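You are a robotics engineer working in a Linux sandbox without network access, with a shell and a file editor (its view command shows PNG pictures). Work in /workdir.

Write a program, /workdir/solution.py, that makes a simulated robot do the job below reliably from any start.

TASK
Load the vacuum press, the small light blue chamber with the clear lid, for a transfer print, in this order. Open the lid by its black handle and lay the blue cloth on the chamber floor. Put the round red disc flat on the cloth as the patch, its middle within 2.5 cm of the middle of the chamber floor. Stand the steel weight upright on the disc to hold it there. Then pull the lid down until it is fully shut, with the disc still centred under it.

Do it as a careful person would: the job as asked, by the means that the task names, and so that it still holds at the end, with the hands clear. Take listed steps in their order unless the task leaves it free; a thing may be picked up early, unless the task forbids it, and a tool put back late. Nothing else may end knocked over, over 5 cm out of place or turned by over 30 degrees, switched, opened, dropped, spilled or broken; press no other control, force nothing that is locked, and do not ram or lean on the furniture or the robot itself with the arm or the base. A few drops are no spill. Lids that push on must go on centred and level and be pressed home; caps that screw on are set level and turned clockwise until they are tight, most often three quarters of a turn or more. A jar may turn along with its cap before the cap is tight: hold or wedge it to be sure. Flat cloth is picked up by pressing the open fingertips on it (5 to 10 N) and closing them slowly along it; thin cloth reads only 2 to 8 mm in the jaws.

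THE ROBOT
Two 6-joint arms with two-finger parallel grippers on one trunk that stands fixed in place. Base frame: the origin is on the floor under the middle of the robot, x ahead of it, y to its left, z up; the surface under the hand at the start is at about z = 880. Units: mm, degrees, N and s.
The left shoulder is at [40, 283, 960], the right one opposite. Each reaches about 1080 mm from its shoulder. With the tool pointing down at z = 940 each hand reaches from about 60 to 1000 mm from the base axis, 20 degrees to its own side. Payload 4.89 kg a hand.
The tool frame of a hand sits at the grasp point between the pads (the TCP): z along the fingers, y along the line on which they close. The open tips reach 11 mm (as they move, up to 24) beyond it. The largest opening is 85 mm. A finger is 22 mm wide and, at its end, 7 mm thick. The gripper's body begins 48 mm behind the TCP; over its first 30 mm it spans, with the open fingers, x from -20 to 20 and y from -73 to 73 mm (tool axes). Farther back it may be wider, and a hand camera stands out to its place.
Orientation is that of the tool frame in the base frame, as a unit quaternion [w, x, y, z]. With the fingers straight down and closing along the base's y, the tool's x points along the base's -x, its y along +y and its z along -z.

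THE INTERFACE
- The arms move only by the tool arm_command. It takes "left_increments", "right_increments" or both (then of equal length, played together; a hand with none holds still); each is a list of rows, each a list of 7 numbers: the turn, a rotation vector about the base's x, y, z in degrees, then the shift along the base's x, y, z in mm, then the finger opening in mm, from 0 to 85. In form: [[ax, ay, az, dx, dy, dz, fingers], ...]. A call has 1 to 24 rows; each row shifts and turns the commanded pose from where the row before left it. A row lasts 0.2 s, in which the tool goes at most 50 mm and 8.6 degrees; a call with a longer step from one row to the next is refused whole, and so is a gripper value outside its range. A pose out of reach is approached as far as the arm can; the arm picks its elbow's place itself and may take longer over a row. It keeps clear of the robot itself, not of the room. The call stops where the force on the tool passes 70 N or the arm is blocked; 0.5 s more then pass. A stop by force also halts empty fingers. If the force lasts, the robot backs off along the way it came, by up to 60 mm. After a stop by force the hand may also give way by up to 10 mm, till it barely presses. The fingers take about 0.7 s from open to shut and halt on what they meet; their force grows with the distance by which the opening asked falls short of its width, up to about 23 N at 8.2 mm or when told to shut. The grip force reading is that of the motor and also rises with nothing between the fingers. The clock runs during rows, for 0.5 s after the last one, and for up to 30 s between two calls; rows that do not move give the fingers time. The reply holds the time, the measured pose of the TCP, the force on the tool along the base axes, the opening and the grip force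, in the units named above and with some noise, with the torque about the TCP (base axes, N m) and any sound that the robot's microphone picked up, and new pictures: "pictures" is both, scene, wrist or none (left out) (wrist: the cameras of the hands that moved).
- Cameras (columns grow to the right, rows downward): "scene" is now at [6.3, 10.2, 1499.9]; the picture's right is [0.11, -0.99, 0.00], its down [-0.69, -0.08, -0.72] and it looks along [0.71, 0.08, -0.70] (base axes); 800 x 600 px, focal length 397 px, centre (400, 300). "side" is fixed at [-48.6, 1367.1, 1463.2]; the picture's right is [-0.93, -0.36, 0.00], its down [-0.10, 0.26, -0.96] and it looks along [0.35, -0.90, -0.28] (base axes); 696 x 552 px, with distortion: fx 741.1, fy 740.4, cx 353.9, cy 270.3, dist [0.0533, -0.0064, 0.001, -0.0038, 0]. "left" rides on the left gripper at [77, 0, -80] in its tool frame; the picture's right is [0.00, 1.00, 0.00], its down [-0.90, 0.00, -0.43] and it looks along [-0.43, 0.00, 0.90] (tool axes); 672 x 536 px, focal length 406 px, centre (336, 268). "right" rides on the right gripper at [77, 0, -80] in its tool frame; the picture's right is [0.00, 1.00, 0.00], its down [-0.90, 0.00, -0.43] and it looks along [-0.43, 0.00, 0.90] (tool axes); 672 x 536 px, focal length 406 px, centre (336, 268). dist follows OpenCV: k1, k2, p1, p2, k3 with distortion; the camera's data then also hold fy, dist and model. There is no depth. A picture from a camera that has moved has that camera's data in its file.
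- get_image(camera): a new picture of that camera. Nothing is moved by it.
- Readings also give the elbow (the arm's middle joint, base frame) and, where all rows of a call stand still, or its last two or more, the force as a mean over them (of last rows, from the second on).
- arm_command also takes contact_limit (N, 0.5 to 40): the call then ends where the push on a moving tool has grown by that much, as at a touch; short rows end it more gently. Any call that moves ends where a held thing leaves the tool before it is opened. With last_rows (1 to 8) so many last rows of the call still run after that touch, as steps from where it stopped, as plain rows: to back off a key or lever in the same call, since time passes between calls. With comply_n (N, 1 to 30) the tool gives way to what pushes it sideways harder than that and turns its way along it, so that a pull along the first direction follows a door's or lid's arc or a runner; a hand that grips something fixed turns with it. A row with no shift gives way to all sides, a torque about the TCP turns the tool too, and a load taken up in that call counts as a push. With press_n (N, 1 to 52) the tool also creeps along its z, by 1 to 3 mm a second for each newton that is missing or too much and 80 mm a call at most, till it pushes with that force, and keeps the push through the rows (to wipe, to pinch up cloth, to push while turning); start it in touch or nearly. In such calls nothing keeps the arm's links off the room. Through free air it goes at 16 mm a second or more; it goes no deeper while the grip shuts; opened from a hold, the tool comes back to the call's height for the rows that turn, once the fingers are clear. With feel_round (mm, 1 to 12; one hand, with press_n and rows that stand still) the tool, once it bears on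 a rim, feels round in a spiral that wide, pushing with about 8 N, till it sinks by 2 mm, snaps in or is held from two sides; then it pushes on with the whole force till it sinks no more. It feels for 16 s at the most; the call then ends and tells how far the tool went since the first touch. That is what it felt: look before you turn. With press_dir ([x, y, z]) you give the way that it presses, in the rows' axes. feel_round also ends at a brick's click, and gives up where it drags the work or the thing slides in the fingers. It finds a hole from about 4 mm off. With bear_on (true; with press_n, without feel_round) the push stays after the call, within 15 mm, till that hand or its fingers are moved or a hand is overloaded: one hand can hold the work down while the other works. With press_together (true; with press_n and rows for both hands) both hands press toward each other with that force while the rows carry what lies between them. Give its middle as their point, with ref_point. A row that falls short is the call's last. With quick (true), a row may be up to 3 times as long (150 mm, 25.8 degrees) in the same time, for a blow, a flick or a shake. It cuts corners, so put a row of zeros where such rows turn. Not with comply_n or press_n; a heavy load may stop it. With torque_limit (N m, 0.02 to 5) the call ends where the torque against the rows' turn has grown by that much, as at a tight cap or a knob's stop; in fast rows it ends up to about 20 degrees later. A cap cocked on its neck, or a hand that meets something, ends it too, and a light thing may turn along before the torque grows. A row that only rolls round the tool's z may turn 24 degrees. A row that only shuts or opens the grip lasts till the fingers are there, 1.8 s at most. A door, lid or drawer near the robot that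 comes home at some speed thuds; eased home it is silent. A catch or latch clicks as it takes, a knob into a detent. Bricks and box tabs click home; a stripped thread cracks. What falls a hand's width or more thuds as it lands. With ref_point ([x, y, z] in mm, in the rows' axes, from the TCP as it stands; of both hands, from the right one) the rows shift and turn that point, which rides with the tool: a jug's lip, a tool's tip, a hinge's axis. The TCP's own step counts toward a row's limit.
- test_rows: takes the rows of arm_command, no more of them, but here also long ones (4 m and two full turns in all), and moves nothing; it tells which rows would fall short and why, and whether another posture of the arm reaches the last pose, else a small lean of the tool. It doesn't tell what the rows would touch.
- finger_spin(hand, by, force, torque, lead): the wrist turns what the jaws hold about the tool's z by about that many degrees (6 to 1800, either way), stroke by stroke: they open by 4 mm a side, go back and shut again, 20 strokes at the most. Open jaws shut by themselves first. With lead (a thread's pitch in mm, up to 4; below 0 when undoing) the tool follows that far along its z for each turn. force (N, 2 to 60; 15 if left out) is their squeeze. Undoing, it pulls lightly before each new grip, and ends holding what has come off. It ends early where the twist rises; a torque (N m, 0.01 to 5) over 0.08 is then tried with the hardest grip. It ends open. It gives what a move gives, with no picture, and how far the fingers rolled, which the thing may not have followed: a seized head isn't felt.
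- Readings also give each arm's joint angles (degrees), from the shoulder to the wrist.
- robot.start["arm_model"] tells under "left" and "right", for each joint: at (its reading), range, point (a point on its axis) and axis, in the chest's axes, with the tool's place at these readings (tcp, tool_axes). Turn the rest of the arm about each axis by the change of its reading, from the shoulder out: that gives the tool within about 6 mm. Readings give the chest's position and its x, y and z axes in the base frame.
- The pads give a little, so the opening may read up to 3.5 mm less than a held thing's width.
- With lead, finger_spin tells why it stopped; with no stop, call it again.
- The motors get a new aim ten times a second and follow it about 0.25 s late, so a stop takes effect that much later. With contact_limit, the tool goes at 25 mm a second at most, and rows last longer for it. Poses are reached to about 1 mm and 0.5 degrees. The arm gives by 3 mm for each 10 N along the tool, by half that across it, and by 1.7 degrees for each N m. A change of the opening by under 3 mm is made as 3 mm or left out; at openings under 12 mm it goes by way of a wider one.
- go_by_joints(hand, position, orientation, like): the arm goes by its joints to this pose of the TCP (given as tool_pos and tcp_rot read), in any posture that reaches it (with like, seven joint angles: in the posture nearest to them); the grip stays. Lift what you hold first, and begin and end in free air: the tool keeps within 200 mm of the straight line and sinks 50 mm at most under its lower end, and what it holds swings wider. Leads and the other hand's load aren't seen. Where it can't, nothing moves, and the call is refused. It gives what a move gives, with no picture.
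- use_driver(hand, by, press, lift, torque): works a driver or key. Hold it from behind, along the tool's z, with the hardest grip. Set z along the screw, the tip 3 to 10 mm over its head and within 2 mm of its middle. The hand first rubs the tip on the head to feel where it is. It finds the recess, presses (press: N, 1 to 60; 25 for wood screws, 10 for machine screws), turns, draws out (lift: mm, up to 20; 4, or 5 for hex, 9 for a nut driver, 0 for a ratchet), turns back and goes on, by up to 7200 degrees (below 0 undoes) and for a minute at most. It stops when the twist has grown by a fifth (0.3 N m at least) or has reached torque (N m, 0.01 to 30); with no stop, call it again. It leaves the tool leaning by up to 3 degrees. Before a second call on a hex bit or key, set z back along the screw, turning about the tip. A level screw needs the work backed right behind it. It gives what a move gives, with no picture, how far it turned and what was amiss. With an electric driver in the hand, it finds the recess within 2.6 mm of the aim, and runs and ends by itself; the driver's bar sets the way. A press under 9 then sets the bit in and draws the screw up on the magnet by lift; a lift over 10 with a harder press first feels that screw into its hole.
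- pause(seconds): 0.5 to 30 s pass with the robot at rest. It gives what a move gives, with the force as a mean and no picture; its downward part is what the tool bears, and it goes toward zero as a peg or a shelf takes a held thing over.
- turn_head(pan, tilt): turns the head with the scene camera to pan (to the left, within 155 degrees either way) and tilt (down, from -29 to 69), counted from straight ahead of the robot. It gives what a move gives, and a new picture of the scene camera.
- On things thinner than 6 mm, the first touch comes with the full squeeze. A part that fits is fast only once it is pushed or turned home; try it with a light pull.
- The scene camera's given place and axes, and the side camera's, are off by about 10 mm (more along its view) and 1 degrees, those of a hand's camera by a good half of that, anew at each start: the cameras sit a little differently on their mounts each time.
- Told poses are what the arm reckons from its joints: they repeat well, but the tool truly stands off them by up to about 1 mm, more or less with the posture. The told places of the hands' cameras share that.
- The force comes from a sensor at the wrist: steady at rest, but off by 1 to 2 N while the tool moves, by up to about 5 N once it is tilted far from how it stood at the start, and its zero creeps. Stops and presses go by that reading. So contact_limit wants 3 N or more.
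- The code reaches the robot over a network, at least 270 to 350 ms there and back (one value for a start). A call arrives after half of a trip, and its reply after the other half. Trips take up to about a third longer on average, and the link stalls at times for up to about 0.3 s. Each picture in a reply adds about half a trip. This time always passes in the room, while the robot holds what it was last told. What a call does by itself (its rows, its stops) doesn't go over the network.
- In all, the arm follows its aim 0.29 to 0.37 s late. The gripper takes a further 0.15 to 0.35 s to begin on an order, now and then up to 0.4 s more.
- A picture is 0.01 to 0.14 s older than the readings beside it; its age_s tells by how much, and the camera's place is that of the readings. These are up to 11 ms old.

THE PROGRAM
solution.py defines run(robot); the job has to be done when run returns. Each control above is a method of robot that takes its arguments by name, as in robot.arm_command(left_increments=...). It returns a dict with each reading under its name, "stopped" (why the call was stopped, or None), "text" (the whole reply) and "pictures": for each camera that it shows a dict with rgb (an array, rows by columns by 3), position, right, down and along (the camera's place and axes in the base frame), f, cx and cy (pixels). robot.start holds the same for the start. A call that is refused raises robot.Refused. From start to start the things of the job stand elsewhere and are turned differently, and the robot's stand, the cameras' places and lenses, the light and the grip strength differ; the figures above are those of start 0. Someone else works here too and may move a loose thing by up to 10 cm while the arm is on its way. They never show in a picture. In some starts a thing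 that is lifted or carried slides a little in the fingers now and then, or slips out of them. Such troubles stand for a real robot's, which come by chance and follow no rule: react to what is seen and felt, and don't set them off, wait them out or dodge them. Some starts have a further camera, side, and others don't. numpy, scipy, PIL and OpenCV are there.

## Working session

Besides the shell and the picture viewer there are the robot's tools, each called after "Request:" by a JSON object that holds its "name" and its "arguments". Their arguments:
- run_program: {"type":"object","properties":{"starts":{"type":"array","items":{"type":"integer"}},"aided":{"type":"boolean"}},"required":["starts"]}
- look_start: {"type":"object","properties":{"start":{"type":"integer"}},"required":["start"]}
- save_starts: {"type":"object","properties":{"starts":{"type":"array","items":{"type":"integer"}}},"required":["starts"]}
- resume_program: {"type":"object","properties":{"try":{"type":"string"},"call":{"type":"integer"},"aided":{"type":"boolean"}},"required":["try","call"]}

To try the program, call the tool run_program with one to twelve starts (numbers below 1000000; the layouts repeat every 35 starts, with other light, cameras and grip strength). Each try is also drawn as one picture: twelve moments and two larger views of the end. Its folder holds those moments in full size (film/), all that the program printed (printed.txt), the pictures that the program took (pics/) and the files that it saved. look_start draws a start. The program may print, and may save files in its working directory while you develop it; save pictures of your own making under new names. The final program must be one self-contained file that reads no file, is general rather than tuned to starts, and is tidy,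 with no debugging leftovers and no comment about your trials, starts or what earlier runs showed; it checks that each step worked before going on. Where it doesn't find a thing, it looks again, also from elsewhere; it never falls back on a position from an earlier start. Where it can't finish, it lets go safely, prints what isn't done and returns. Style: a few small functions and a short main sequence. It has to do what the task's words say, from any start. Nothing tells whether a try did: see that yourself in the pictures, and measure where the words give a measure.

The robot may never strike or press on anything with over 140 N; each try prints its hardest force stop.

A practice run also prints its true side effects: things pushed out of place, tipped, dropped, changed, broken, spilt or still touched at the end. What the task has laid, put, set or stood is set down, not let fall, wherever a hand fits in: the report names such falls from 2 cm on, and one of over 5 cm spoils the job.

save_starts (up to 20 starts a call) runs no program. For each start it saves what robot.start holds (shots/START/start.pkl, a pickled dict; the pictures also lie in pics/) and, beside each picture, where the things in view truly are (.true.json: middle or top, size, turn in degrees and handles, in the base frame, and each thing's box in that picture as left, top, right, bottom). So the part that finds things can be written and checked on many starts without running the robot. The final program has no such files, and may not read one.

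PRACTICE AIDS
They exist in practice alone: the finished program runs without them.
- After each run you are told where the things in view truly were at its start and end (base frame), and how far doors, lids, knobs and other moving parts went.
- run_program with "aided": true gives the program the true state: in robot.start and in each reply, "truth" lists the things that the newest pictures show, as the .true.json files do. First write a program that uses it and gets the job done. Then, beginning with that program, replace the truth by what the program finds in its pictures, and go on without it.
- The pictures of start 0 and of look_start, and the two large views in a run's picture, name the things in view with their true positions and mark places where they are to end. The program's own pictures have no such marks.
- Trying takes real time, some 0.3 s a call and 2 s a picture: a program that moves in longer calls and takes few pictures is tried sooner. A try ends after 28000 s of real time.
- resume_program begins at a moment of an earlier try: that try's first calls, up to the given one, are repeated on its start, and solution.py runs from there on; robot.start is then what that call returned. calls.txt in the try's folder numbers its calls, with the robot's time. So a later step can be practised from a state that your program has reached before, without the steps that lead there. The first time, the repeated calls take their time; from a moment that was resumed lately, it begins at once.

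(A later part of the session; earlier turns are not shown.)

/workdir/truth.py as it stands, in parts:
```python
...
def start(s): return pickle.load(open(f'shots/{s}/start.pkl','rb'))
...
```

View /workdir/v/m0.jpg

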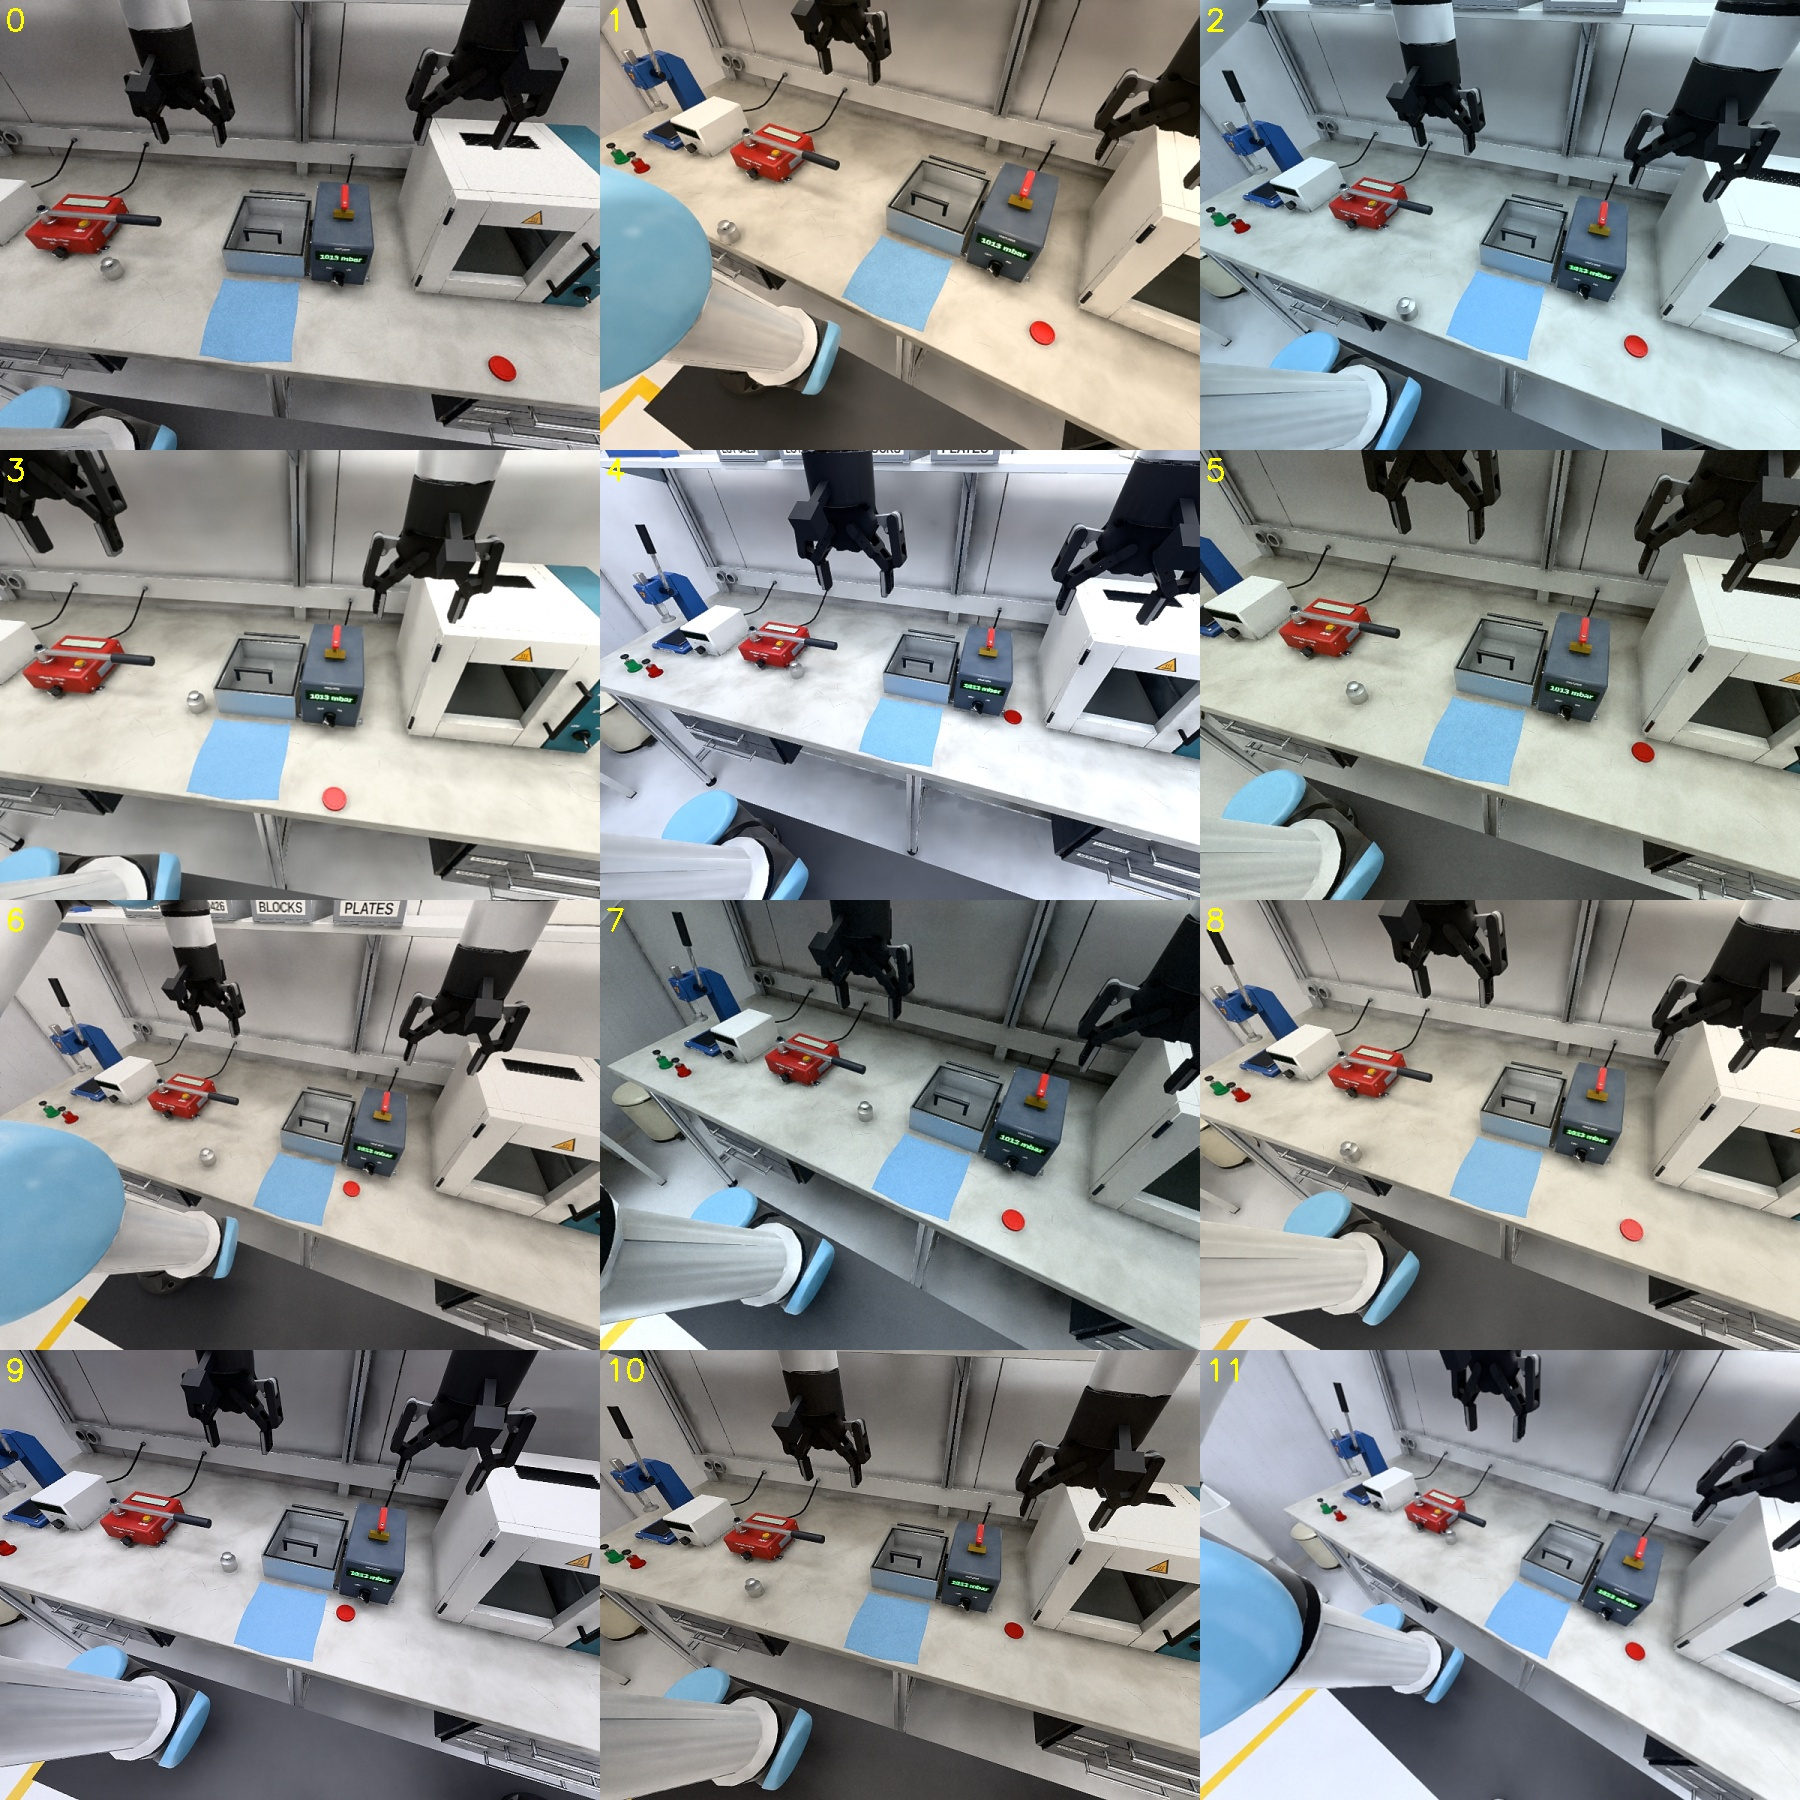

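View /workdir/v/m1.jpg

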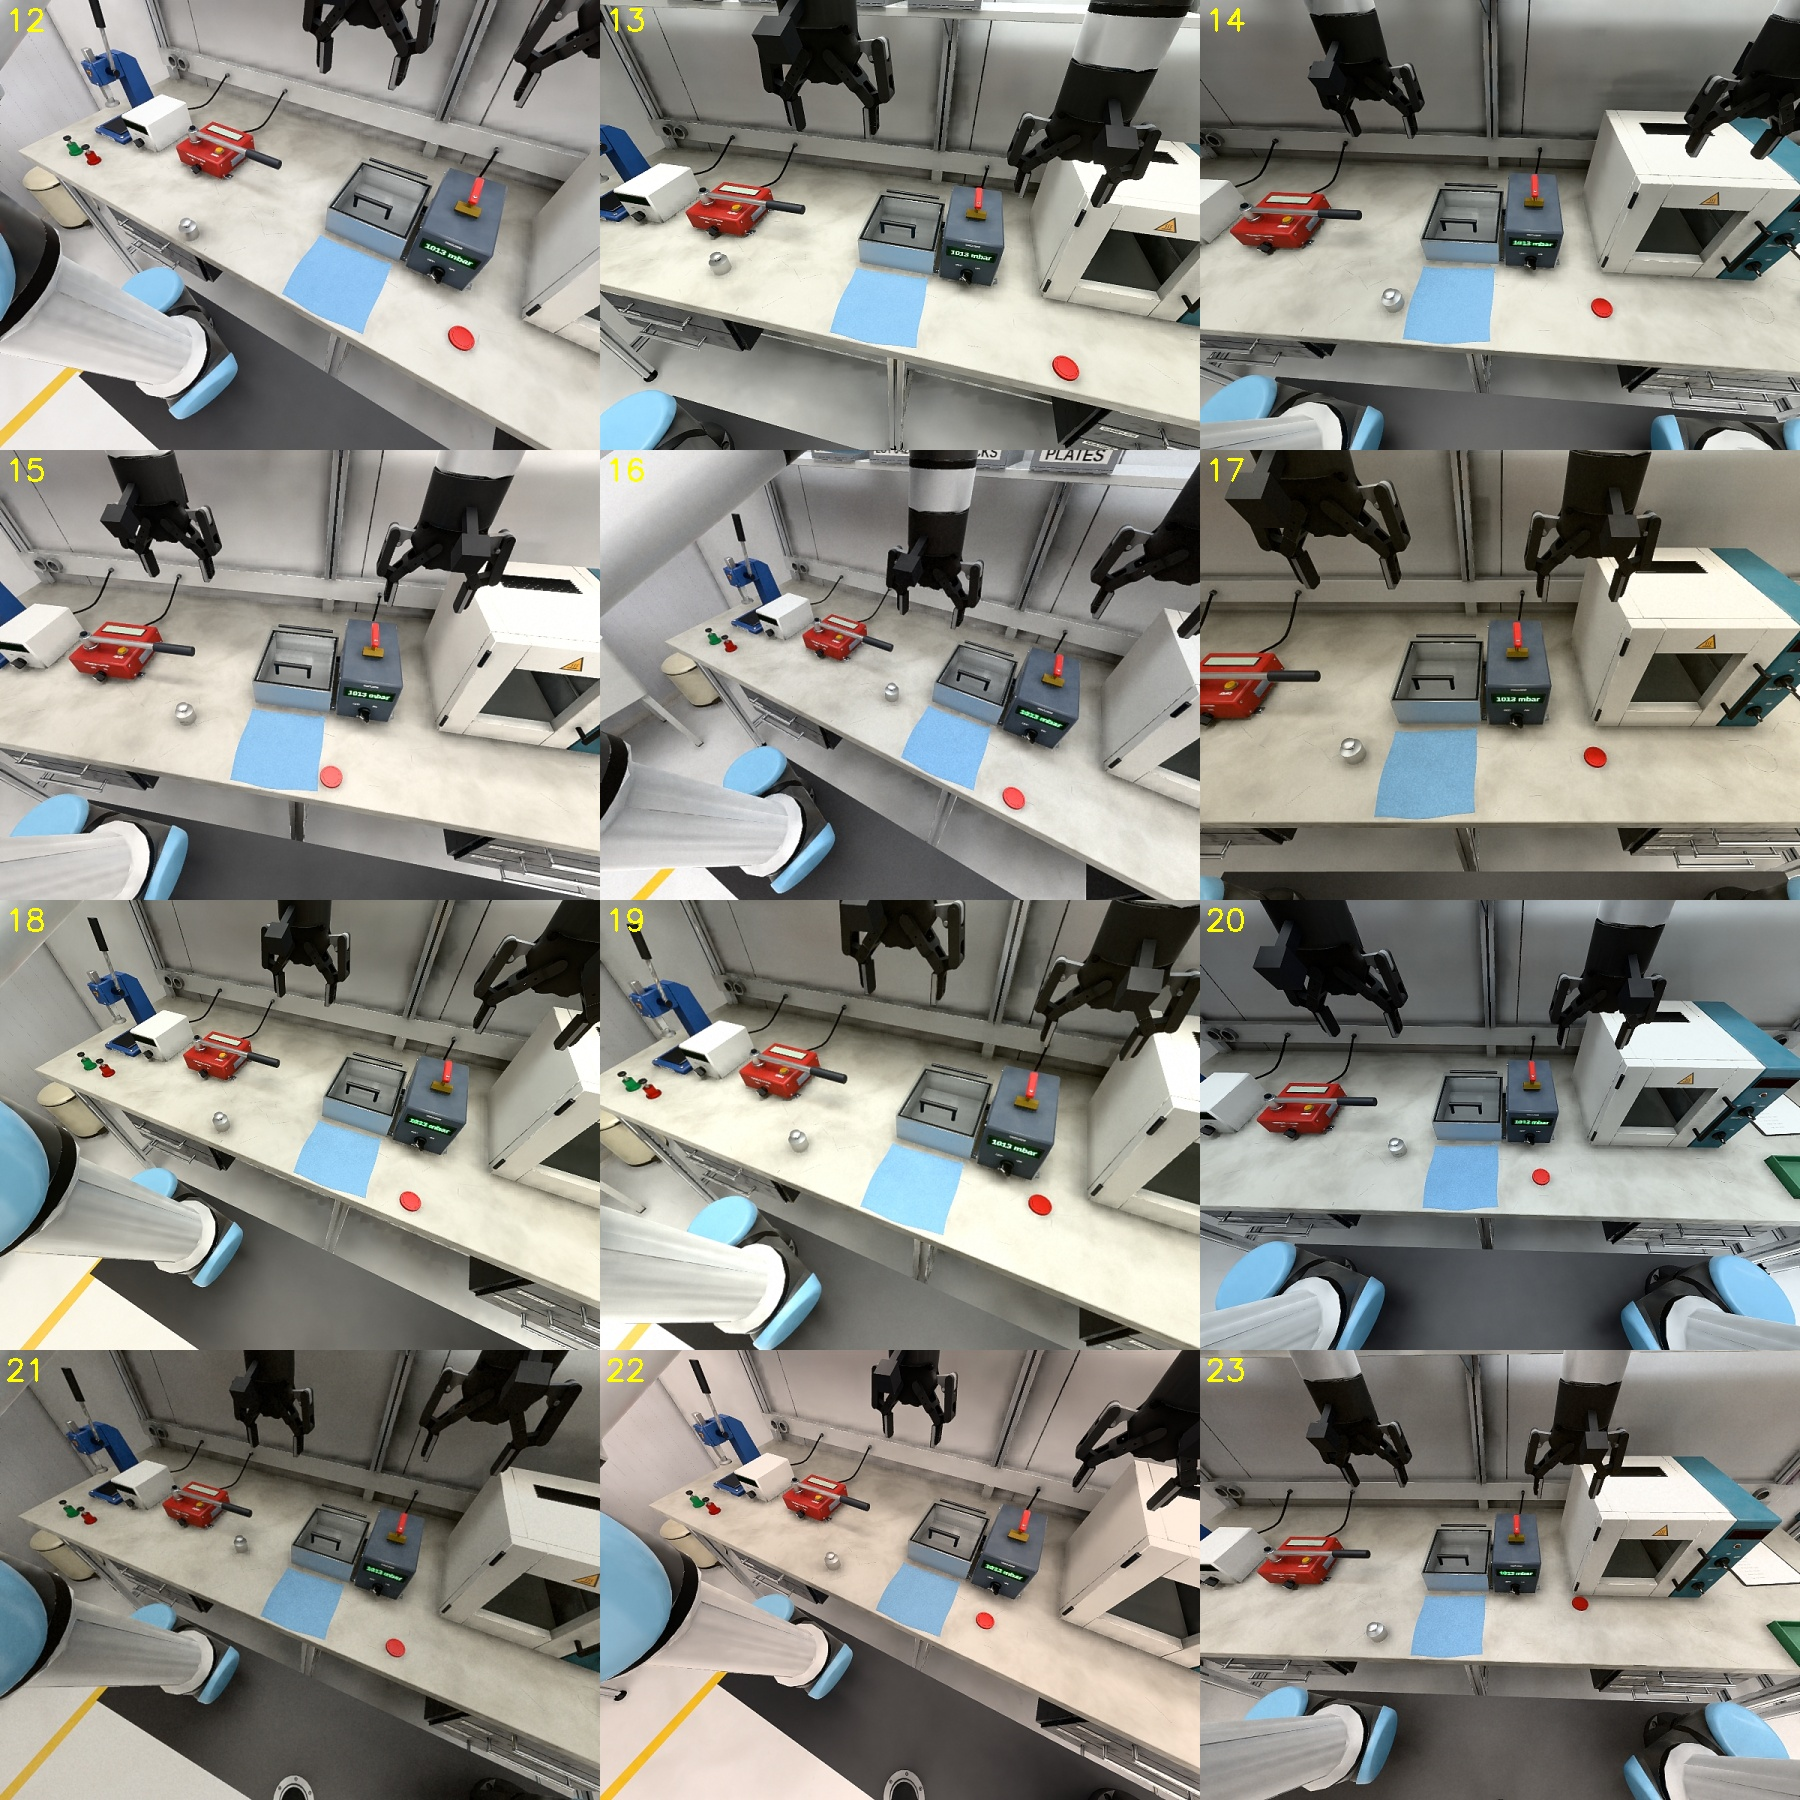

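```bash
cd /workdir; mkdir -p dev; cat > dev/lib0.py <<'E'
import numpy as np, cv2, pickle
from scipy.spatial.transform import Rotation as Rot
np.set_printoptions(precision=1,suppress=True,linewidth=200)
DOWN=Rot.from_quat([0,1,0,0])
def ori(yaw=0,pitch=0,roll=0):
    # yaw about z first, then lean: pitch>0 points fingers ahead, roll>0 points fingers to +y
    return Rot.from_euler('x',roll,degrees=True)*Rot.from_euler('y',-pitch,degrees=True)*Rot.from_euler('z',yaw,degrees=True)*DOWN
class Arm:
    def __init__(s,robot,side):
        s.robot=robot;s.side=side;s.r=robot.start;s.w=min(85,s.r[side+'_width'])
    @property
    def pos(s): return np.array(s.r[s.side+'_tool_pos'])
    @property
    def rot(s):
        w,x,y,z=s.r[s.side+'_tcp_rot'];return Rot.from_quat([x,y,z,w])
    @property
    def force(s): return np.array(s.r[s.side+'_contact_force'])
    @property
    def width(s): return s.r[s.side+'_width']
    def rows(s,rows,**kw):
        for i in range(0,len(rows),24):
            k=dict(kw)
            if i+24<len(rows): k.pop('pictures',None)
            s.r=s.robot.arm_command(**{s.side+'_increments':[[float(v) for v in r] for r in rows[i:i+24]]},**k)
            if s.r['stopped']: break
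        return s.r
    def path(s,poses,w=None,step=40,turn=7,**kw):
        if w is not None: s.w=w
        p,R=s.pos,s.rot;rows=[]
        for q,Q in poses:
            q=p if q is None else np.array(q,float);Q=R if Q is None else Q
            d=q-p;a=np.degrees((Q*R.inv()).as_rotvec())
            n=max(1,int(np.ceil(max(np.linalg.norm(d)/step,np.linalg.norm(a)/turn))))
            rows+=[[*(a/n),*(d/n),s.w]]*n
            p,R=q,Q
        return s.rows(rows,**kw)
    def go(s,p=None,R=None,**kw): return s.path([(p,R)],**kw)
    def by(s,d,**kw): return s.go(s.pos+d,**kw)
    def grip(s,w,**kw):
        s.w=w;return s.rows([[0]*6+[w]],**kw)
    def log(s,tag=''):
        r=s.r;print(tag,'t',r['t'],s.pos,'z',s.rot.apply([0,0,100]),'F',s.force,'T',r[s.side+'_torque'],'w',s.width,r[s.side+'_finger_force'],'stop',r['stopped'],'J',r[s.side+'_joint angles'])
def thing(r,name):
    for t in r.get('truth',[]):
        if t['name']==name: return t
def show(r,*names):
    for n in names:
        t=thing(r,n)
        if t: print('   ',{k:v for k,v in t.items() if k not in('box','size','axis','moves','shut_open','own_corners')})
E
cat > dev/e1.py <<'E'
def run(robot):
    L=Arm(robot,'left');R=Arm(robot,'right')
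    F=np.array(thing(robot.start,'vacuum chamber floor')['top'])
    W=np.array(thing(robot.start,'test weight')['centre'])
    R.go([330,-330,1330]);R.log()
    L.go(F+[-70,0,250],ori(0,-10),pictures='both');L.log();print(L.r['text'])
    L.go(F+[-170,0,160],ori(0,30),pictures='wrist');L.log()
    L.go(F+[-20,180,200],ori(90,0,-30),pictures='wrist');L.log()
    L.go(F+[0,200,130],ori(90,0,-50),pictures='wrist');L.log()
    L.go([W[0]-60,W[1]-60,1150],ori(0,0));
    L.go(W+[-20,0,130],ori(0,0),pictures='wrist');L.log()
    L.go(W+[-100,0,60],ori(0,35),pictures='wrist');L.log()
    L.go(W+[-100,0,250],ori(0,0));L.log()
    r=robot.turn_head(pan=10,tilt=10)
    r=robot.turn_head(pan=15,tilt=45)
    r=robot.get_image(camera='side')
    print(r.keys())
E
cat dev/lib0.py dev/e1.py > solution.py
```

```text
(no output)
```

Request:
{"name": "run_program", "arguments": {"starts": [0], "aided": true}}

```text
start 0: the program ran to its end; ended at 27 s after 12 calls; force stops 0; side effects: none; picture: runs/003_start0/film.png
truly, at the start (base frame, mm): vacuum chamber lid middle [566.0, 157.0, 975.0], turned to -0.0 degrees (shut 0.0, open 100.0); lens cloth middle [337.0, 162.0, 881.0], its own corners [[444.0, 65.0, 884.0], [436.0, 263.0, 881.0], [237.0, 255.0, 881.0], [246.0, 59.0, 882.0]], 100% lying open; vacuum chamber floor top [568.0, 157.0, 900.0], turned -90.0 degrees; metal disc middle [280.0, -370.0, 884.0], turned -128.0 degrees; test weight middle [418.0, 548.0, 908.0], turned -151.0 degrees; vent valve middle [568.0, -30.0, 1072.0], turned to 0.0 degrees (shut 0.0, open 90.0); curing oven door middle [461.0, -370.0, 1032.0], turned to 0.0 degrees (shut 0.0, open 115.0); vacuum pump switch middle [437.0, -30.0, 925.0], turned to 0.0 degrees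 (shut 0.0, open 90.0); parts bin middle [788.0, 310.0, 1500.0], turned -90.0 degrees; parts bin middle [788.0, 110.0, 1500.0], turned -90.0 degrees
truly, at the end (base frame, mm): vacuum chamber lid middle [566.0, 157.0, 975.0], turned to -0.0 degrees (shut 0.0, open 100.0); lens cloth middle [337.0, 162.0, 881.0], its own corners [[444.0, 65.0, 884.0], [436.0, 263.0, 881.0], [237.0, 255.0, 881.0], [246.0, 59.0, 882.0]], 100% lying open; vacuum chamber floor top [568.0, 157.0, 900.0], turned -90.0 degrees; metal disc middle [280.0, -370.0, 884.0], turned -128.0 degrees; test weight middle [418.0, 548.0, 908.0], turned -151.0 degrees; torque arm middle [518.0, 599.0, 986.0], turned to -0.0 degrees (shut 0.0, open 25.0); torque checker zero button middle [518.0, 665.0, 955.0], slid to -0.0 (shut 0.0, open 4.0); curing oven door middle [461.0, -370.0, 1032.0], turned to 0.0 degrees (shut 0.0, open 115.0); torque checker power switch middle [456.0, 720.0, 904.0], turned to -0.0 degrees (shut 0.0, open 90.0); oven temperature dial middle [437.0, -570.0, 1050.0], turned to 0.0 degrees (shut 0.0, open 120.0)
truly, parts that move: vacuum chamber lid turns from 0 (shut) to 100 (open) degrees: -0 at the start, -0 to -0 on the way, -0 at the end; vent valve turns from 0 (shut) to 90 (open) degrees: 0 at the start, 0 to 0 on the way, 0 at the end; curing oven door turns from 0 (shut) to 115 (open) degrees: 0 at the start, 0 to 0 on the way, 0 at the end; vacuum pump switch turns from 0 (shut) to 90 (open) degrees: 0 at the start, 0 to 0 on the way, 0 at the end; oven temperature dial turns from 0 (shut) to 120 (open) degrees: 0 at the start, 0 to 0 on the way, 0 at the end; torque arm turns from 0 (shut) to 25 (open) degrees: -0 at the start, -0 to -0 on the way, -0 at the end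; torque checker zero button slides from 0 (shut) to 4 (open) mm: -0 at the start, -0 to -0 on the way, -0 at the end; torque checker power switch turns from 0 (shut) to 90 (open) degrees: -0 at the start, -0 to -0 on the way, -0 at the end
 t 1.9 [ 329.7 -329.7 1329.9] z [   0.2    0.6 -100. ] F [0.2 0.4 0. ] T [-0.05, 0.04, 0.01] w 85.2 0.1 stop None J [-10.0, -23.9, 0.0, 79.2, 55.2, 89.6, -10.0]
 t 3.9 [ 498.2  157.  1149.8] z [-17.1   0.  -98.5] F [-0.3  0.3  0.2] T [-0.02, -0.05, -0.01] w 85.2 0.1 stop None J [14.6, 5.5, 0.0, 81.3, 77.2, 87.5, 14.3]
t: 3.9
left_tool_pos: [498.2, 157.0, 1149.8]
left_tcp_rot: [-0.086, 0.0, 0.996, 0.0]
left_contact_force: [-0.3, 0.3, 0.2]
left_torque: [-0.02, -0.05, -0.01]
left_width: 85.2
left_finger_force: 0.1
left_joint angles: [14.6, 5.5, 0.0, 81.3, 77.2, 87.5, 14.3]
left_elbow: [97.9, 403.1, 1382.9]
right_tool_pos: [330.0, -329.9, 1329.9]
right_tcp_rot: [0.0, 0.0, 1.0, 0.002]
right_contact_force: [0.0, 1.0, -0.2]
right_torque: [-0.14, 0.0, 0.0]
right_width: 85.2
right_finger_force: 0.1
right_joint angles: [-9.8, -23.8, 0.0, 79.1, 55.3, 89.8, -9.8]
right_elbow: [-108.0, -383.9, 1349.0]
left joints allow a turn about the tool's z of: [190.0, -160.0]
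chest position: [0.1, 0.0, 960.2]
chest axes: [[1.0, -0.0001, -0.0001], [0.0001, 1.0, 0.0], [0.0001, 0.0, 1.0]]
head pan, tilt: [6.3, 44.1]
 t 6.4 [ 397.8  157.4 1060.6] z [ 49.9   0.  -86.7] F [ 0.  -0.9  0.9] T [0.06, 0.09, 0.16] w 85.2 0.0 stop None J [27.3, -19.7, 0.0, 129.9, 137.2, 103.2, 24.1]
 t 10.5 [ 548.2  337.1 1099.2] z [  0.1 -50.4 -86.4] F [ 0.4 -0.4 -0.5] T [0.02, 0.04, -0.05] w 85.2 0.1 stop None J [-20.5, -2.1, 0.0, 100.4, 86.9, 61.8, 66.7]
 t 12.2 [ 567.7  357.6 1029.6] z [  0.2 -76.4 -64.5] F [ 1.4 -0.4 -0.5] T [0.01, 0.11, -0.12] w 85.2 0.1 stop None J [-28.5, 7.3, 0.0, 104.8, 82.6, 47.7, 50.1]
 t 18.2 [ 397.7  548.  1038.1] z [   0.    -0.4 -100. ] F [0.  0.3 0.2] T [-0.06, -0.03, -0.01] w 85.2 0.1 stop None J [-42.7, -20.5, 0.0, 121.9, 101.3, 89.8, -42.6]
 t 20.7 [318.  548.1 968.2] z [ 57.4  -0.1 -81.9] F [ 0.  -1.3  1.1] T [0.11, 0.12, 0.18] w 85.2 0.1 stop None J [-96.9, -62.8, 0.0, 149.8, 82.0, 55.3, -98.7]
 t 23.0 [ 318.4  548.6 1157.8] z [  -0.4    0.2 -100. ] F [-0.1 -0.1 -0.2] T [0.01, -0.03, -0.03] w 85.2 0.1 stop None J [-54.0, -32.4, 0.0, 110.5, 78.1, 90.2, -53.8]
dict_keys(['stopped', 'text', 'taken', 'truth', 'pictures'])
```

```bash
cd /workdir; ls runs/003_start0 runs/003_start0/pics; cat runs/003_start0/calls.txt | cut -c1-200; cat > mont.py <<'E'
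import sys,cv2,numpy as np
# mont.py out cols scale files...
out,cols,sc=sys.argv[1],int(sys.argv[2]),float(sys.argv[3]);fs=sys.argv[4:]
W,H=int(672*sc),int(536*sc)
ims=[]
for f in fs:
    im=cv2.imread(f);k=min(W/im.shape[1],H/im.shape[0]);im=cv2.resize(im,None,fx=k,fy=k,interpolation=cv2.INTER_AREA if k<1 else cv2.INTER_CUBIC)
    c=np.zeros((H,W,3),np.uint8);c[:im.shape[0],:im.shape[1]]=im[:H,:W]
    p=f.split('/');cv2.putText(c,(p[1] if len(p)>2 else '')+' '+p[-1][:-4],(4,16),0,.5,(0,255,255),1,cv2.LINE_AA);ims.append(c)
while len(ims)%cols: ims.append(np.zeros((H,W,3),np.uint8))
cv2.imwrite(out,np.vstack([np.hstack(ims[i:i+cols]) for i in range(0,len(ims),cols)]))
E
python3 mont.py v/a.jpg 3 1 runs/003_start0/pics/00[1-9]*.png runs/003_start0/pics/01*.png
```

```text
runs/003_start0:
calls.txt
film
film.png
pics
printed.txt
solution.py

runs/003_start0/pics:
000_left.json
000_left.png
000_right.json
000_right.png
000_scene.json
000_scene.png
000_side.json
000_side.png
002_left.json
002_left.png
002_scene.json
002_scene.png
003_left.json
003_left.png
004_left.json
004_left.png
006_left.json
006_left.png
009_left.json
009_left.png
010_left.json
010_left.png
013_scene.json
013_scene.png
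014_scene.json
014_scene.png
015_side.json
015_side.png
1 1.9 s arm_command
2 3.9 s arm_command
3 6.4 s arm_command
4 10.5 s arm_command
5 12.2 s arm_command
6 16.4 s arm_command
7 18.2 s arm_command
8 20.7 s arm_command
9 23.0 s arm_command
10 24.7 s turn_head
11 26.6 s turn_head
12 27.0 s get_image
```

View /workdir/v/a.jpg

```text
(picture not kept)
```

```bash
cd /workdir; cat > camu.py <<'E'
import json,cv2,numpy as np
np.set_printoptions(precision=1,suppress=True,linewidth=200)
def load(f):
    c=json.load(open(f[:-4]+'.json'))
    for k in('position','right','down','along'): c[k]=np.array(c[k])
    c['rgb']=cv2.imread(f)[:,:,::-1].copy();return c
def ray(c,u,v): return c['along']+c['right']*(u-c['cx'])/c['f']+c['down']*(v-c['cy'])/c['f']
def onz(c,u,v,z):
    d=ray(c,u,v);return c['position']+d*(z-c['position'][2])/d[2]
def onx(c,u,v,x):
    d=ray(c,u,v);return c['position']+d*(x-c['position'][0])/d[0]
def ortho(c,z,x0,x1,y0,y1,k=1):
    X,Y=np.meshgrid(np.arange(x1,x0,-1/k),np.arange(y1,y0,-1/k),indexing='ij')
    P=np.stack([X,Y,0*X+z],-1)-c['position'];d=P@c['along']
    return cv2.remap(c['rgb'],(P@c['right']/d*c['f']+c['cx']).astype('f4'),(P@c['down']/d*c['f']+c['cy']).astype('f4'),cv2.INTER_LINEAR)
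E
python3 -c "
from camu import *
D='runs/003_start0/pics/'
ims=[]
for z in (970,1018):
  for n in ('002_left','003_left','004_left'):
    c=load(D+n+'.png');im=ortho(c,z,568-130,568+130,157-130,157+130,2.5)[:,:,::-1].copy()
    for t in range(-120,121,20):
        p=int((130-t)*2.5);cv2.line(im,(p,0),(p,12),(0,0,255));cv2.line(im,(0,p),(12,p),(0,0,255));cv2.putText(im,str(t),(p-10,24),0,.35,(0,0,255));cv2.putText(im,str(t),(14,p+4),0,.35,(0,0,255))
    ims.append(im)
cv2.imwrite('v/a.jpg',np.vstack([np.hstack(ims[:3]),np.hstack(ims[3:])]))
"
```

```text
(no output)
```

View /workdir/v/a.jpg

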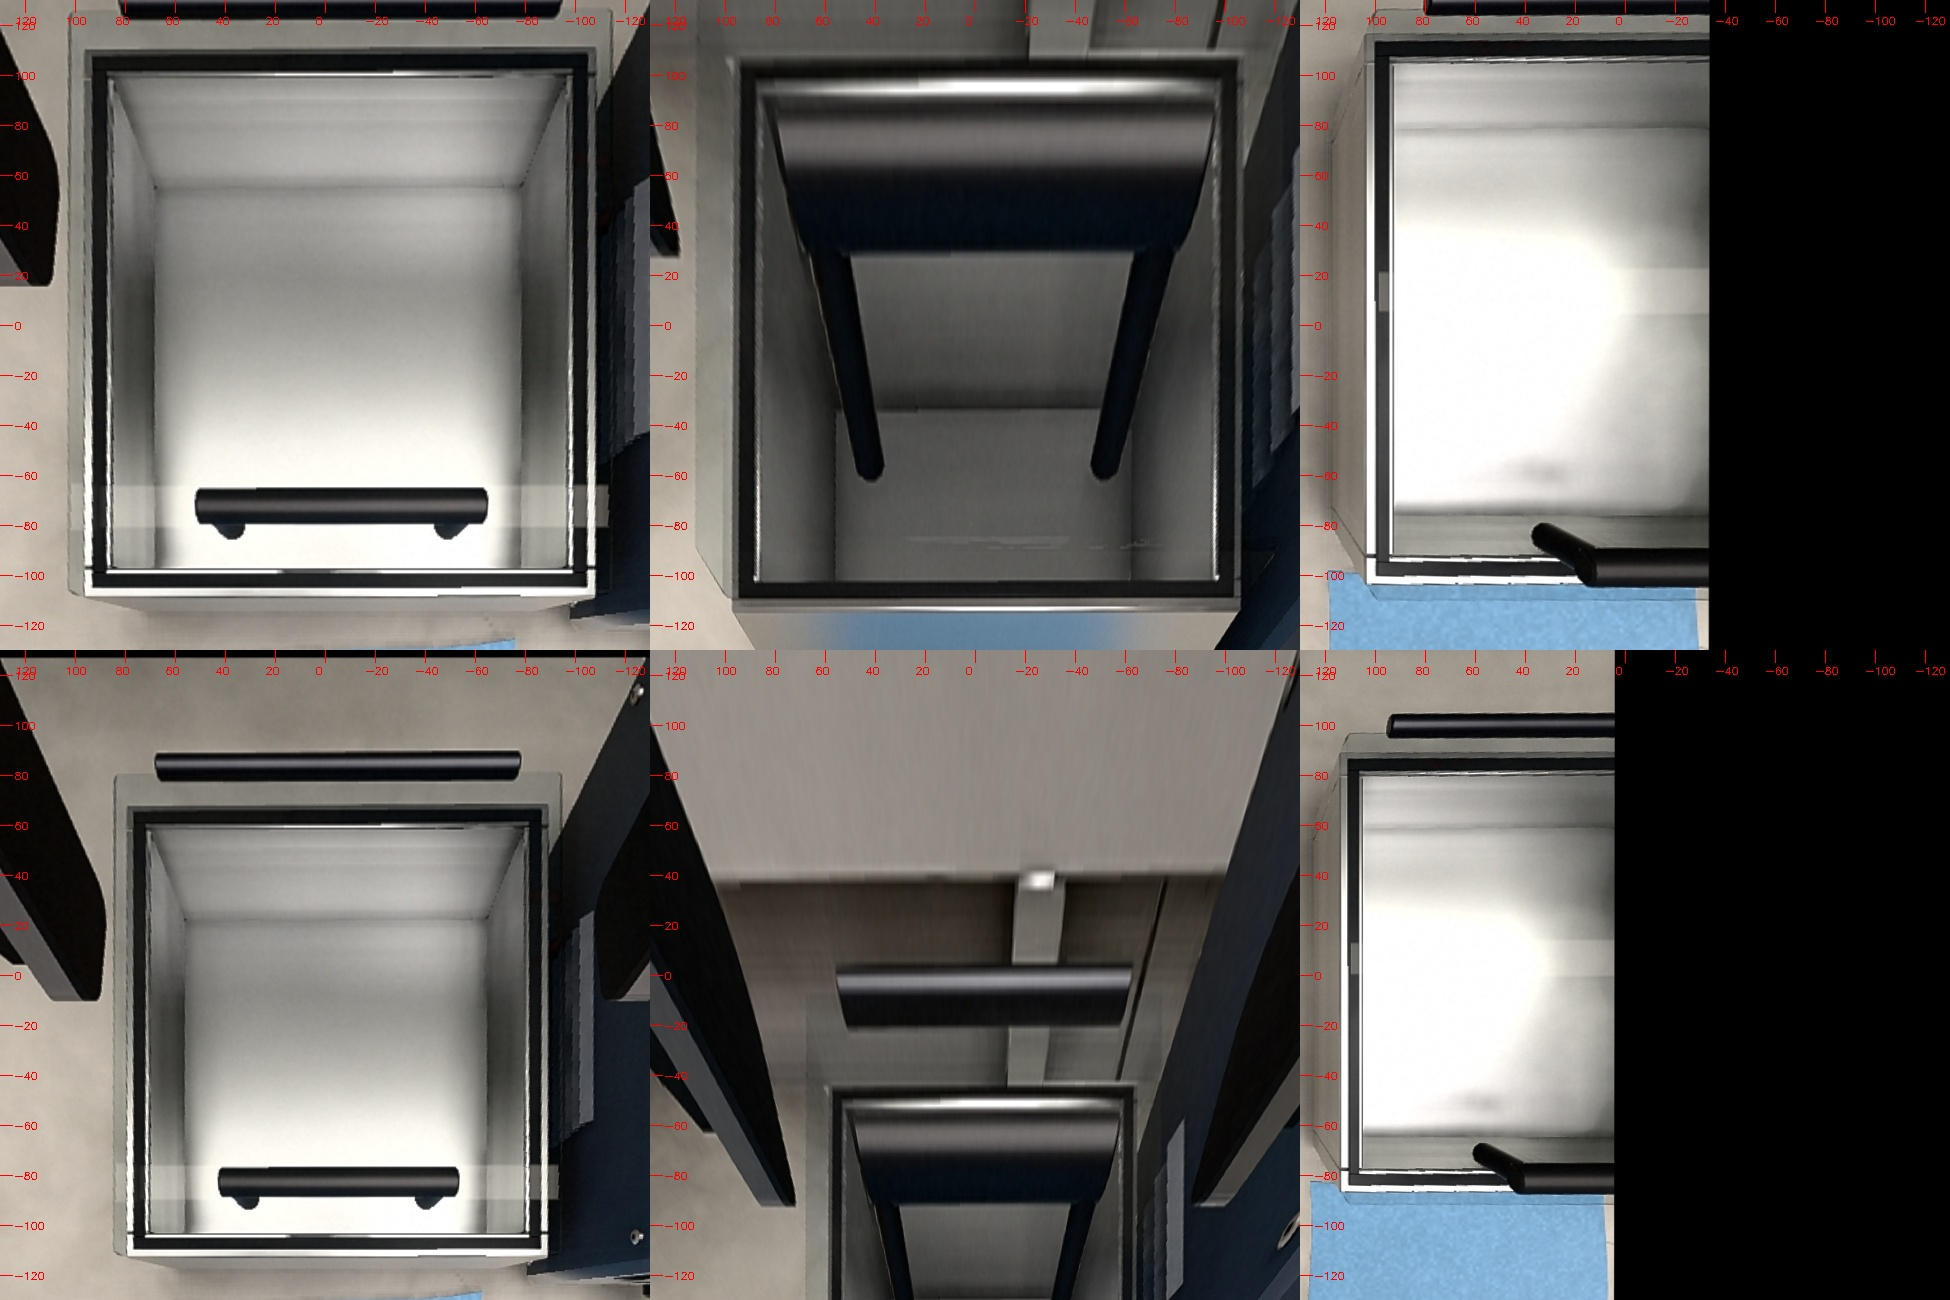

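View /workdir/runs/003_start0/pics/013_scene.png

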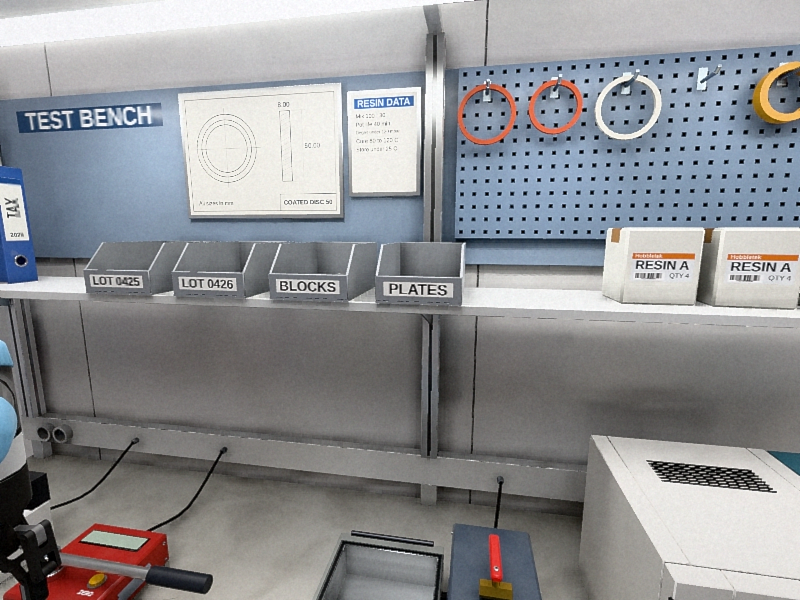

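```bash
cd /workdir; cat > kin.py <<'E'
import pickle,numpy as np,sys
sys.path.insert(0,'dev')
from lib0 import ori,Rot
from scipy.optimize import least_squares
S=pickle.load(open('shots/0/start.pkl','rb'));M=S['arm_model'];CH=np.array([0,0,960.])
def fk(side,q):
    m=M[side];R=np.eye(3);t=np.zeros(3);pts=[];axs=[]
    for i in range(7):
        p=np.array(m['point'][i]);a=np.array(m['axis'][i]);pts.append(R@p+t+CH);axs.append(R@a)
        if i==2: continue
        Ri=Rot.from_rotvec(a/np.linalg.norm(a)*np.radians(q[i]-m['at'][i])).as_matrix()
        t=R@(p-Ri@p)+t;R=R@Ri
    return R@np.array(m['tcp'])+t+CH,R@np.array(m['tool_axes']).T,np.array(pts),np.array(axs)
def ik(side,p,R,q0=None):
    q0=np.array(M[side]['at']) if q0 is None else q0
    def f(q):
        P,Q,_,_=fk(side,q);return np.r_[P-p,300*(Rot.from_matrix(Q)*R.inv()).as_rotvec(),1e-3*(q-q0)]
    r=least_squares(f,q0);return r.x,np.linalg.norm(r.fun[:6])
def caps(side,q):
    P,Q,pt,ax=fk(side,q);z=Q[:,2];n=(pt[5]-pt[4]);n/=np.linalg.norm(n);m=pt[5]-pt[4];w=pt[5]-pt[4]
    # pt4 wrist1, pt5 wrist2 (beside), tool line through P-242z
    w3=P-242*z
    return dict(fore=(pt[4]-0*n,pt[4]),w1=(pt[4]-55*n,pt[5]),w2=(pt[5],w3),w3=(w3-20*z,P-100*z))
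def boxd(p,lo,hi): return np.linalg.norm(np.maximum(0,np.maximum(np.array(lo)-p,p-np.array(hi))),axis=-1)
def clear(side,q,lo,hi):
    P,Q,pt,ax=fk(side,q);z=Q[:,2];w3=P-242*z;n=(pt[5]-pt[4])/np.linalg.norm(pt[5]-pt[4]);u=(w3-pt[5])/np.linalg.norm(w3-pt[5])
    el=pt[3]+n*((pt[4]-pt[3])@n)
    segs=[(el,pt[4],45),(pt[4]-25*n,pt[5],48),(pt[5]-25*u,w3,48),(w3-25*z,P-100*z,48)]
    return [round(float(boxd(np.linspace(a,b,20),lo,hi).min()-r)) for a,b,r in segs]
if __name__=='__main__':
    from camu import *
    c=load('runs/003_start0/pics/013_scene.png')
    for x in (640,660): print(onx(c,430,308,x),onx(c,430,316,x),onx(c,430,330,x+100),onx(c,420,304,673))
    for F in ([568,157,900],[668,157,900],[568,208,900],[568,108,900]):
      F=np.array(F);print(F)
      for roll in (0,-30,-45):
        q=None
        for th,ph in ((0,45),(50,35),(85,25),(100,20)):
            h=F+[113,0,82]+Rot.from_euler('y',th,degrees=True).apply([-198,0,36])
            R=Rot.from_euler('y',-ph,degrees=True)*ori(-90,0,roll)
            q,e=ik('left',h,R,q);print(roll,th,ph,h.round(),q.round(),round(e),clear('left',q,F+[82,-2000,528],F+[400,2000,650]))
E
python3 kin.py
```

```text
[ 640.    80.5 1440. ] [ 640.    80.3 1427. ] [ 740.    89.9 1378.5] [ 673.   100.7 1439.8]
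[ 660.    82.5 1436.1] [ 660.    82.3 1422.6] [ 760.    91.8 1373.4] [ 673.   100.7 1439.8]
[568 157 900]
0 0 45 [ 483.  157. 1018.] [ 25.  -4.   0. 136. 174. 107. -72.] 0 [422, 411, 366, 360]
0 50 35 [ 581.  157. 1157.] [ 18.  -3.   0. 105. 136. 100. -75.] 0 [234, 225, 172, 164]
0 85 25 [ 700.  157. 1182.] [ 13.  14.   0.  78. 116.  96. -78.] 0 [86, 78, 11, 11]
0 100 20 [ 751.  157. 1171.] [ 12.  23.   0.  66. 108.  94. -79.] 0 [35, 29, -18, -42]
-30 0 45 [ 483.  157. 1018.] [  2.  -8.   0. 145. 183.  61. -89.] 0 [462, 458, 362, 360]
-30 50 35 [ 581.  157. 1157.] [  1.  -7.  -0. 114. 142.  61. -89.] 0 [266, 262, 166, 164]
-30 85 25 [ 700.  157. 1182.] [  1.  10.  -0.  87. 123.  60. -89.] 0 [116, 113, 20, 12]
-30 100 20 [ 751.  157. 1171.] [  1.  19.  -0.  76. 115.  60. -89.] 0 [69, 66, 12, -8]
-45 0 45 [ 483.  157. 1018.] [ -8.  -5.   0. 146. 180.  40. -99.] 0 [474, 459, 360, 360]
-45 50 35 [ 581.  157. 1157.] [ -6.  -6.   0. 116. 140.  42. -97.] 0 [277, 263, 164, 164]
-45 85 25 [ 700.  157. 1182.] [ -4.  11.   0.  90. 122.  43. -96.] 0 [133, 123, 45, 32]
-45 100 20 [ 751.  157. 1171.] [ -4.  19.   0.  79. 115.  44. -95.] 0 [94, 87, 48, 32]
[668 157 900]
0 0 45 [ 583.  157. 1018.] [ 19.   7.   0. 125. 175. 103. -76.] 0 [433, 423, 366, 360]
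0 50 35 [ 681.  157. 1157.] [ 14.   9.   0.  93. 136.  98. -78.] 0 [242, 233, 172, 164]
0 85 25 [ 800.  157. 1182.] [ 11.  27.   0.  60. 111.  95. -80.] 0 [90, 83, 11, 11]
0 100 20 [ 851.  157. 1171.] [ 10.  38.   0.  41.  99.  93. -80.] 0 [37, 32, -18, -42]
-30 0 45 [ 583.  157. 1018.] [  1.   6.   0. 132. 183.  61. -89.] 0 [462, 459, 362, 360]
-30 50 35 [ 681.  157. 1157.] [  1.   6.   0. 100. 142.  61. -89.] 0 [266, 263, 166, 164]
-30 85 25 [ 800.  157. 1182.] [  1.  24.   0.  69. 118.  60. -89.] 0 [116, 113, 20, 12]
-30 100 20 [ 851.  157. 1171.] [  1.  34.   0.  54. 108.  60. -89.] 0 [69, 66, 12, -8]
-45 0 45 [ 583.  157. 1018.] [ -6.   9.   0. 132. 181.  41. -97.] 0 [471, 459, 360, 360]
-45 50 35 [ 681.  157. 1157.] [ -5.   8.   0. 102. 141.  42. -96.] 0 [275, 263, 164, 164]
-45 85 25 [ 800.  157. 1182.] [ -4.  25.   0.  72. 118.  44. -95.] 0 [132, 124, 45, 32]
-45 100 20 [ 851.  157. 1171.] [ -3.  34.   0.  57. 108.  44. -94.] 0 [94, 88, 48, 32]
[568 208 900]
0 0 45 [ 483.  208. 1018.] [ 16.  -9.  -0. 140. 175. 101. -79.] 0 [438, 430, 366, 360]
0 50 35 [ 581.  208. 1157.] [ 11.  -7.   0. 109. 137.  96. -81.] 0 [249, 242, 172, 164]
0 85 25 [ 700.  208. 1182.] [  8.  11.  -0.  82. 117.  93. -83.] 0 [97, 91, 11, 11]
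0 100 20 [ 751.  208. 1171.] [  7.  20.  -0.  70. 109.  92. -83.] 0 [42, 37, -18, -42]
-30 0 45 [ 483.  208. 1018.] [ -9. -14.  -0. 148. 174.  54. -98.] 0 [480, 461, 362, 360]
-30 50 35 [ 581.  208. 1157.] [ -6. -10.  -0. 115. 137.  57. -96.] 0 [280, 265, 166, 164]
-30 85 25 [ 700.  208. 1182.] [ -5.   8.  -0.  89. 119.  58. -95.] 0 [124, 113, 20, 12]
-30 100 20 [ 751.  208. 1171.] [ -4.  17.  -0.  77. 112.  59. -94.] 0 [73, 64, 12, -8]
-45 0 45 [ 483.  208. 1018.] [ -18.  -12.    0.  148.  163.   34. -114.] 0 [486, 452, 360, 360]
-45 50 35 [ 581.  208. 1157.] [ -13.   -8.    0.  116.  130.   39. -107.] 0 [287, 260, 164, 164]
-45 85 25 [ 700.  208. 1182.] [ -10.   10.   -0.   91.  116.   42. -103.] 0 [137, 118, 45, 32]
-45 100 20 [ 751.  208. 1171.] [  -9.   18.   -0.   79.  109.   43. -102.] 0 [93, 80, 48, 32]
[568 108 900]
0 0 45 [ 483.  108. 1018.] [ 32.   1.   0. 130. 172. 112. -67.] 0 [408, 396, 366, 360]
0 50 35 [ 581.  108. 1157.] [ 23.   1.   0. 101. 135. 103. -70.] 0 [221, 210, 172, 164]
0 85 25 [ 700.  108. 1182.] [ 18.  17.  -0.  74. 115.  97. -74.] 0 [76, 67, 11, 11]
0 100 20 [ 751.  108. 1171.] [ 16.  26.  -0.  61. 106.  95. -75.] 0 [28, 22, -18, -42]
-30 0 45 [ 483.  108. 1018.] [ 11.  -3.   0. 141. 187.  68. -82.] 0 [444, 438, 362, 360]
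-30 50 35 [ 581.  108. 1157.] [  8.  -4.  -0. 111. 146.  65. -83.] 0 [252, 246, 166, 164]
-30 85 25 [ 700.  108. 1182.] [  6.  12.  -0.  85. 125.  63. -84.] 0 [108, 103, 20, 12]
-30 100 20 [ 751.  108. 1171.] [  5.  21.  -0.  73. 117.  62. -84.] 0 [66, 62, 12, -8]
-45 0 45 [ 483.  108. 1018.] [  1.   1.  -0. 143. 190.  46. -89.] 0 [454, 458, 360, 360]
-45 50 35 [ 581.  108. 1157.] [  1.  -3.  -0. 115. 148.  46. -89.] 0 [265, 262, 164, 164]
-45 85 25 [ 700.  108. 1182.] [  1.  13.  -0.  89. 127.  45. -89.] 0 [129, 126, 45, 32]
-45 100 20 [ 751.  108. 1171.] [  1.  21.  -0.  78. 119.  45. -89.] 0 [96, 93, 48, 32]
```

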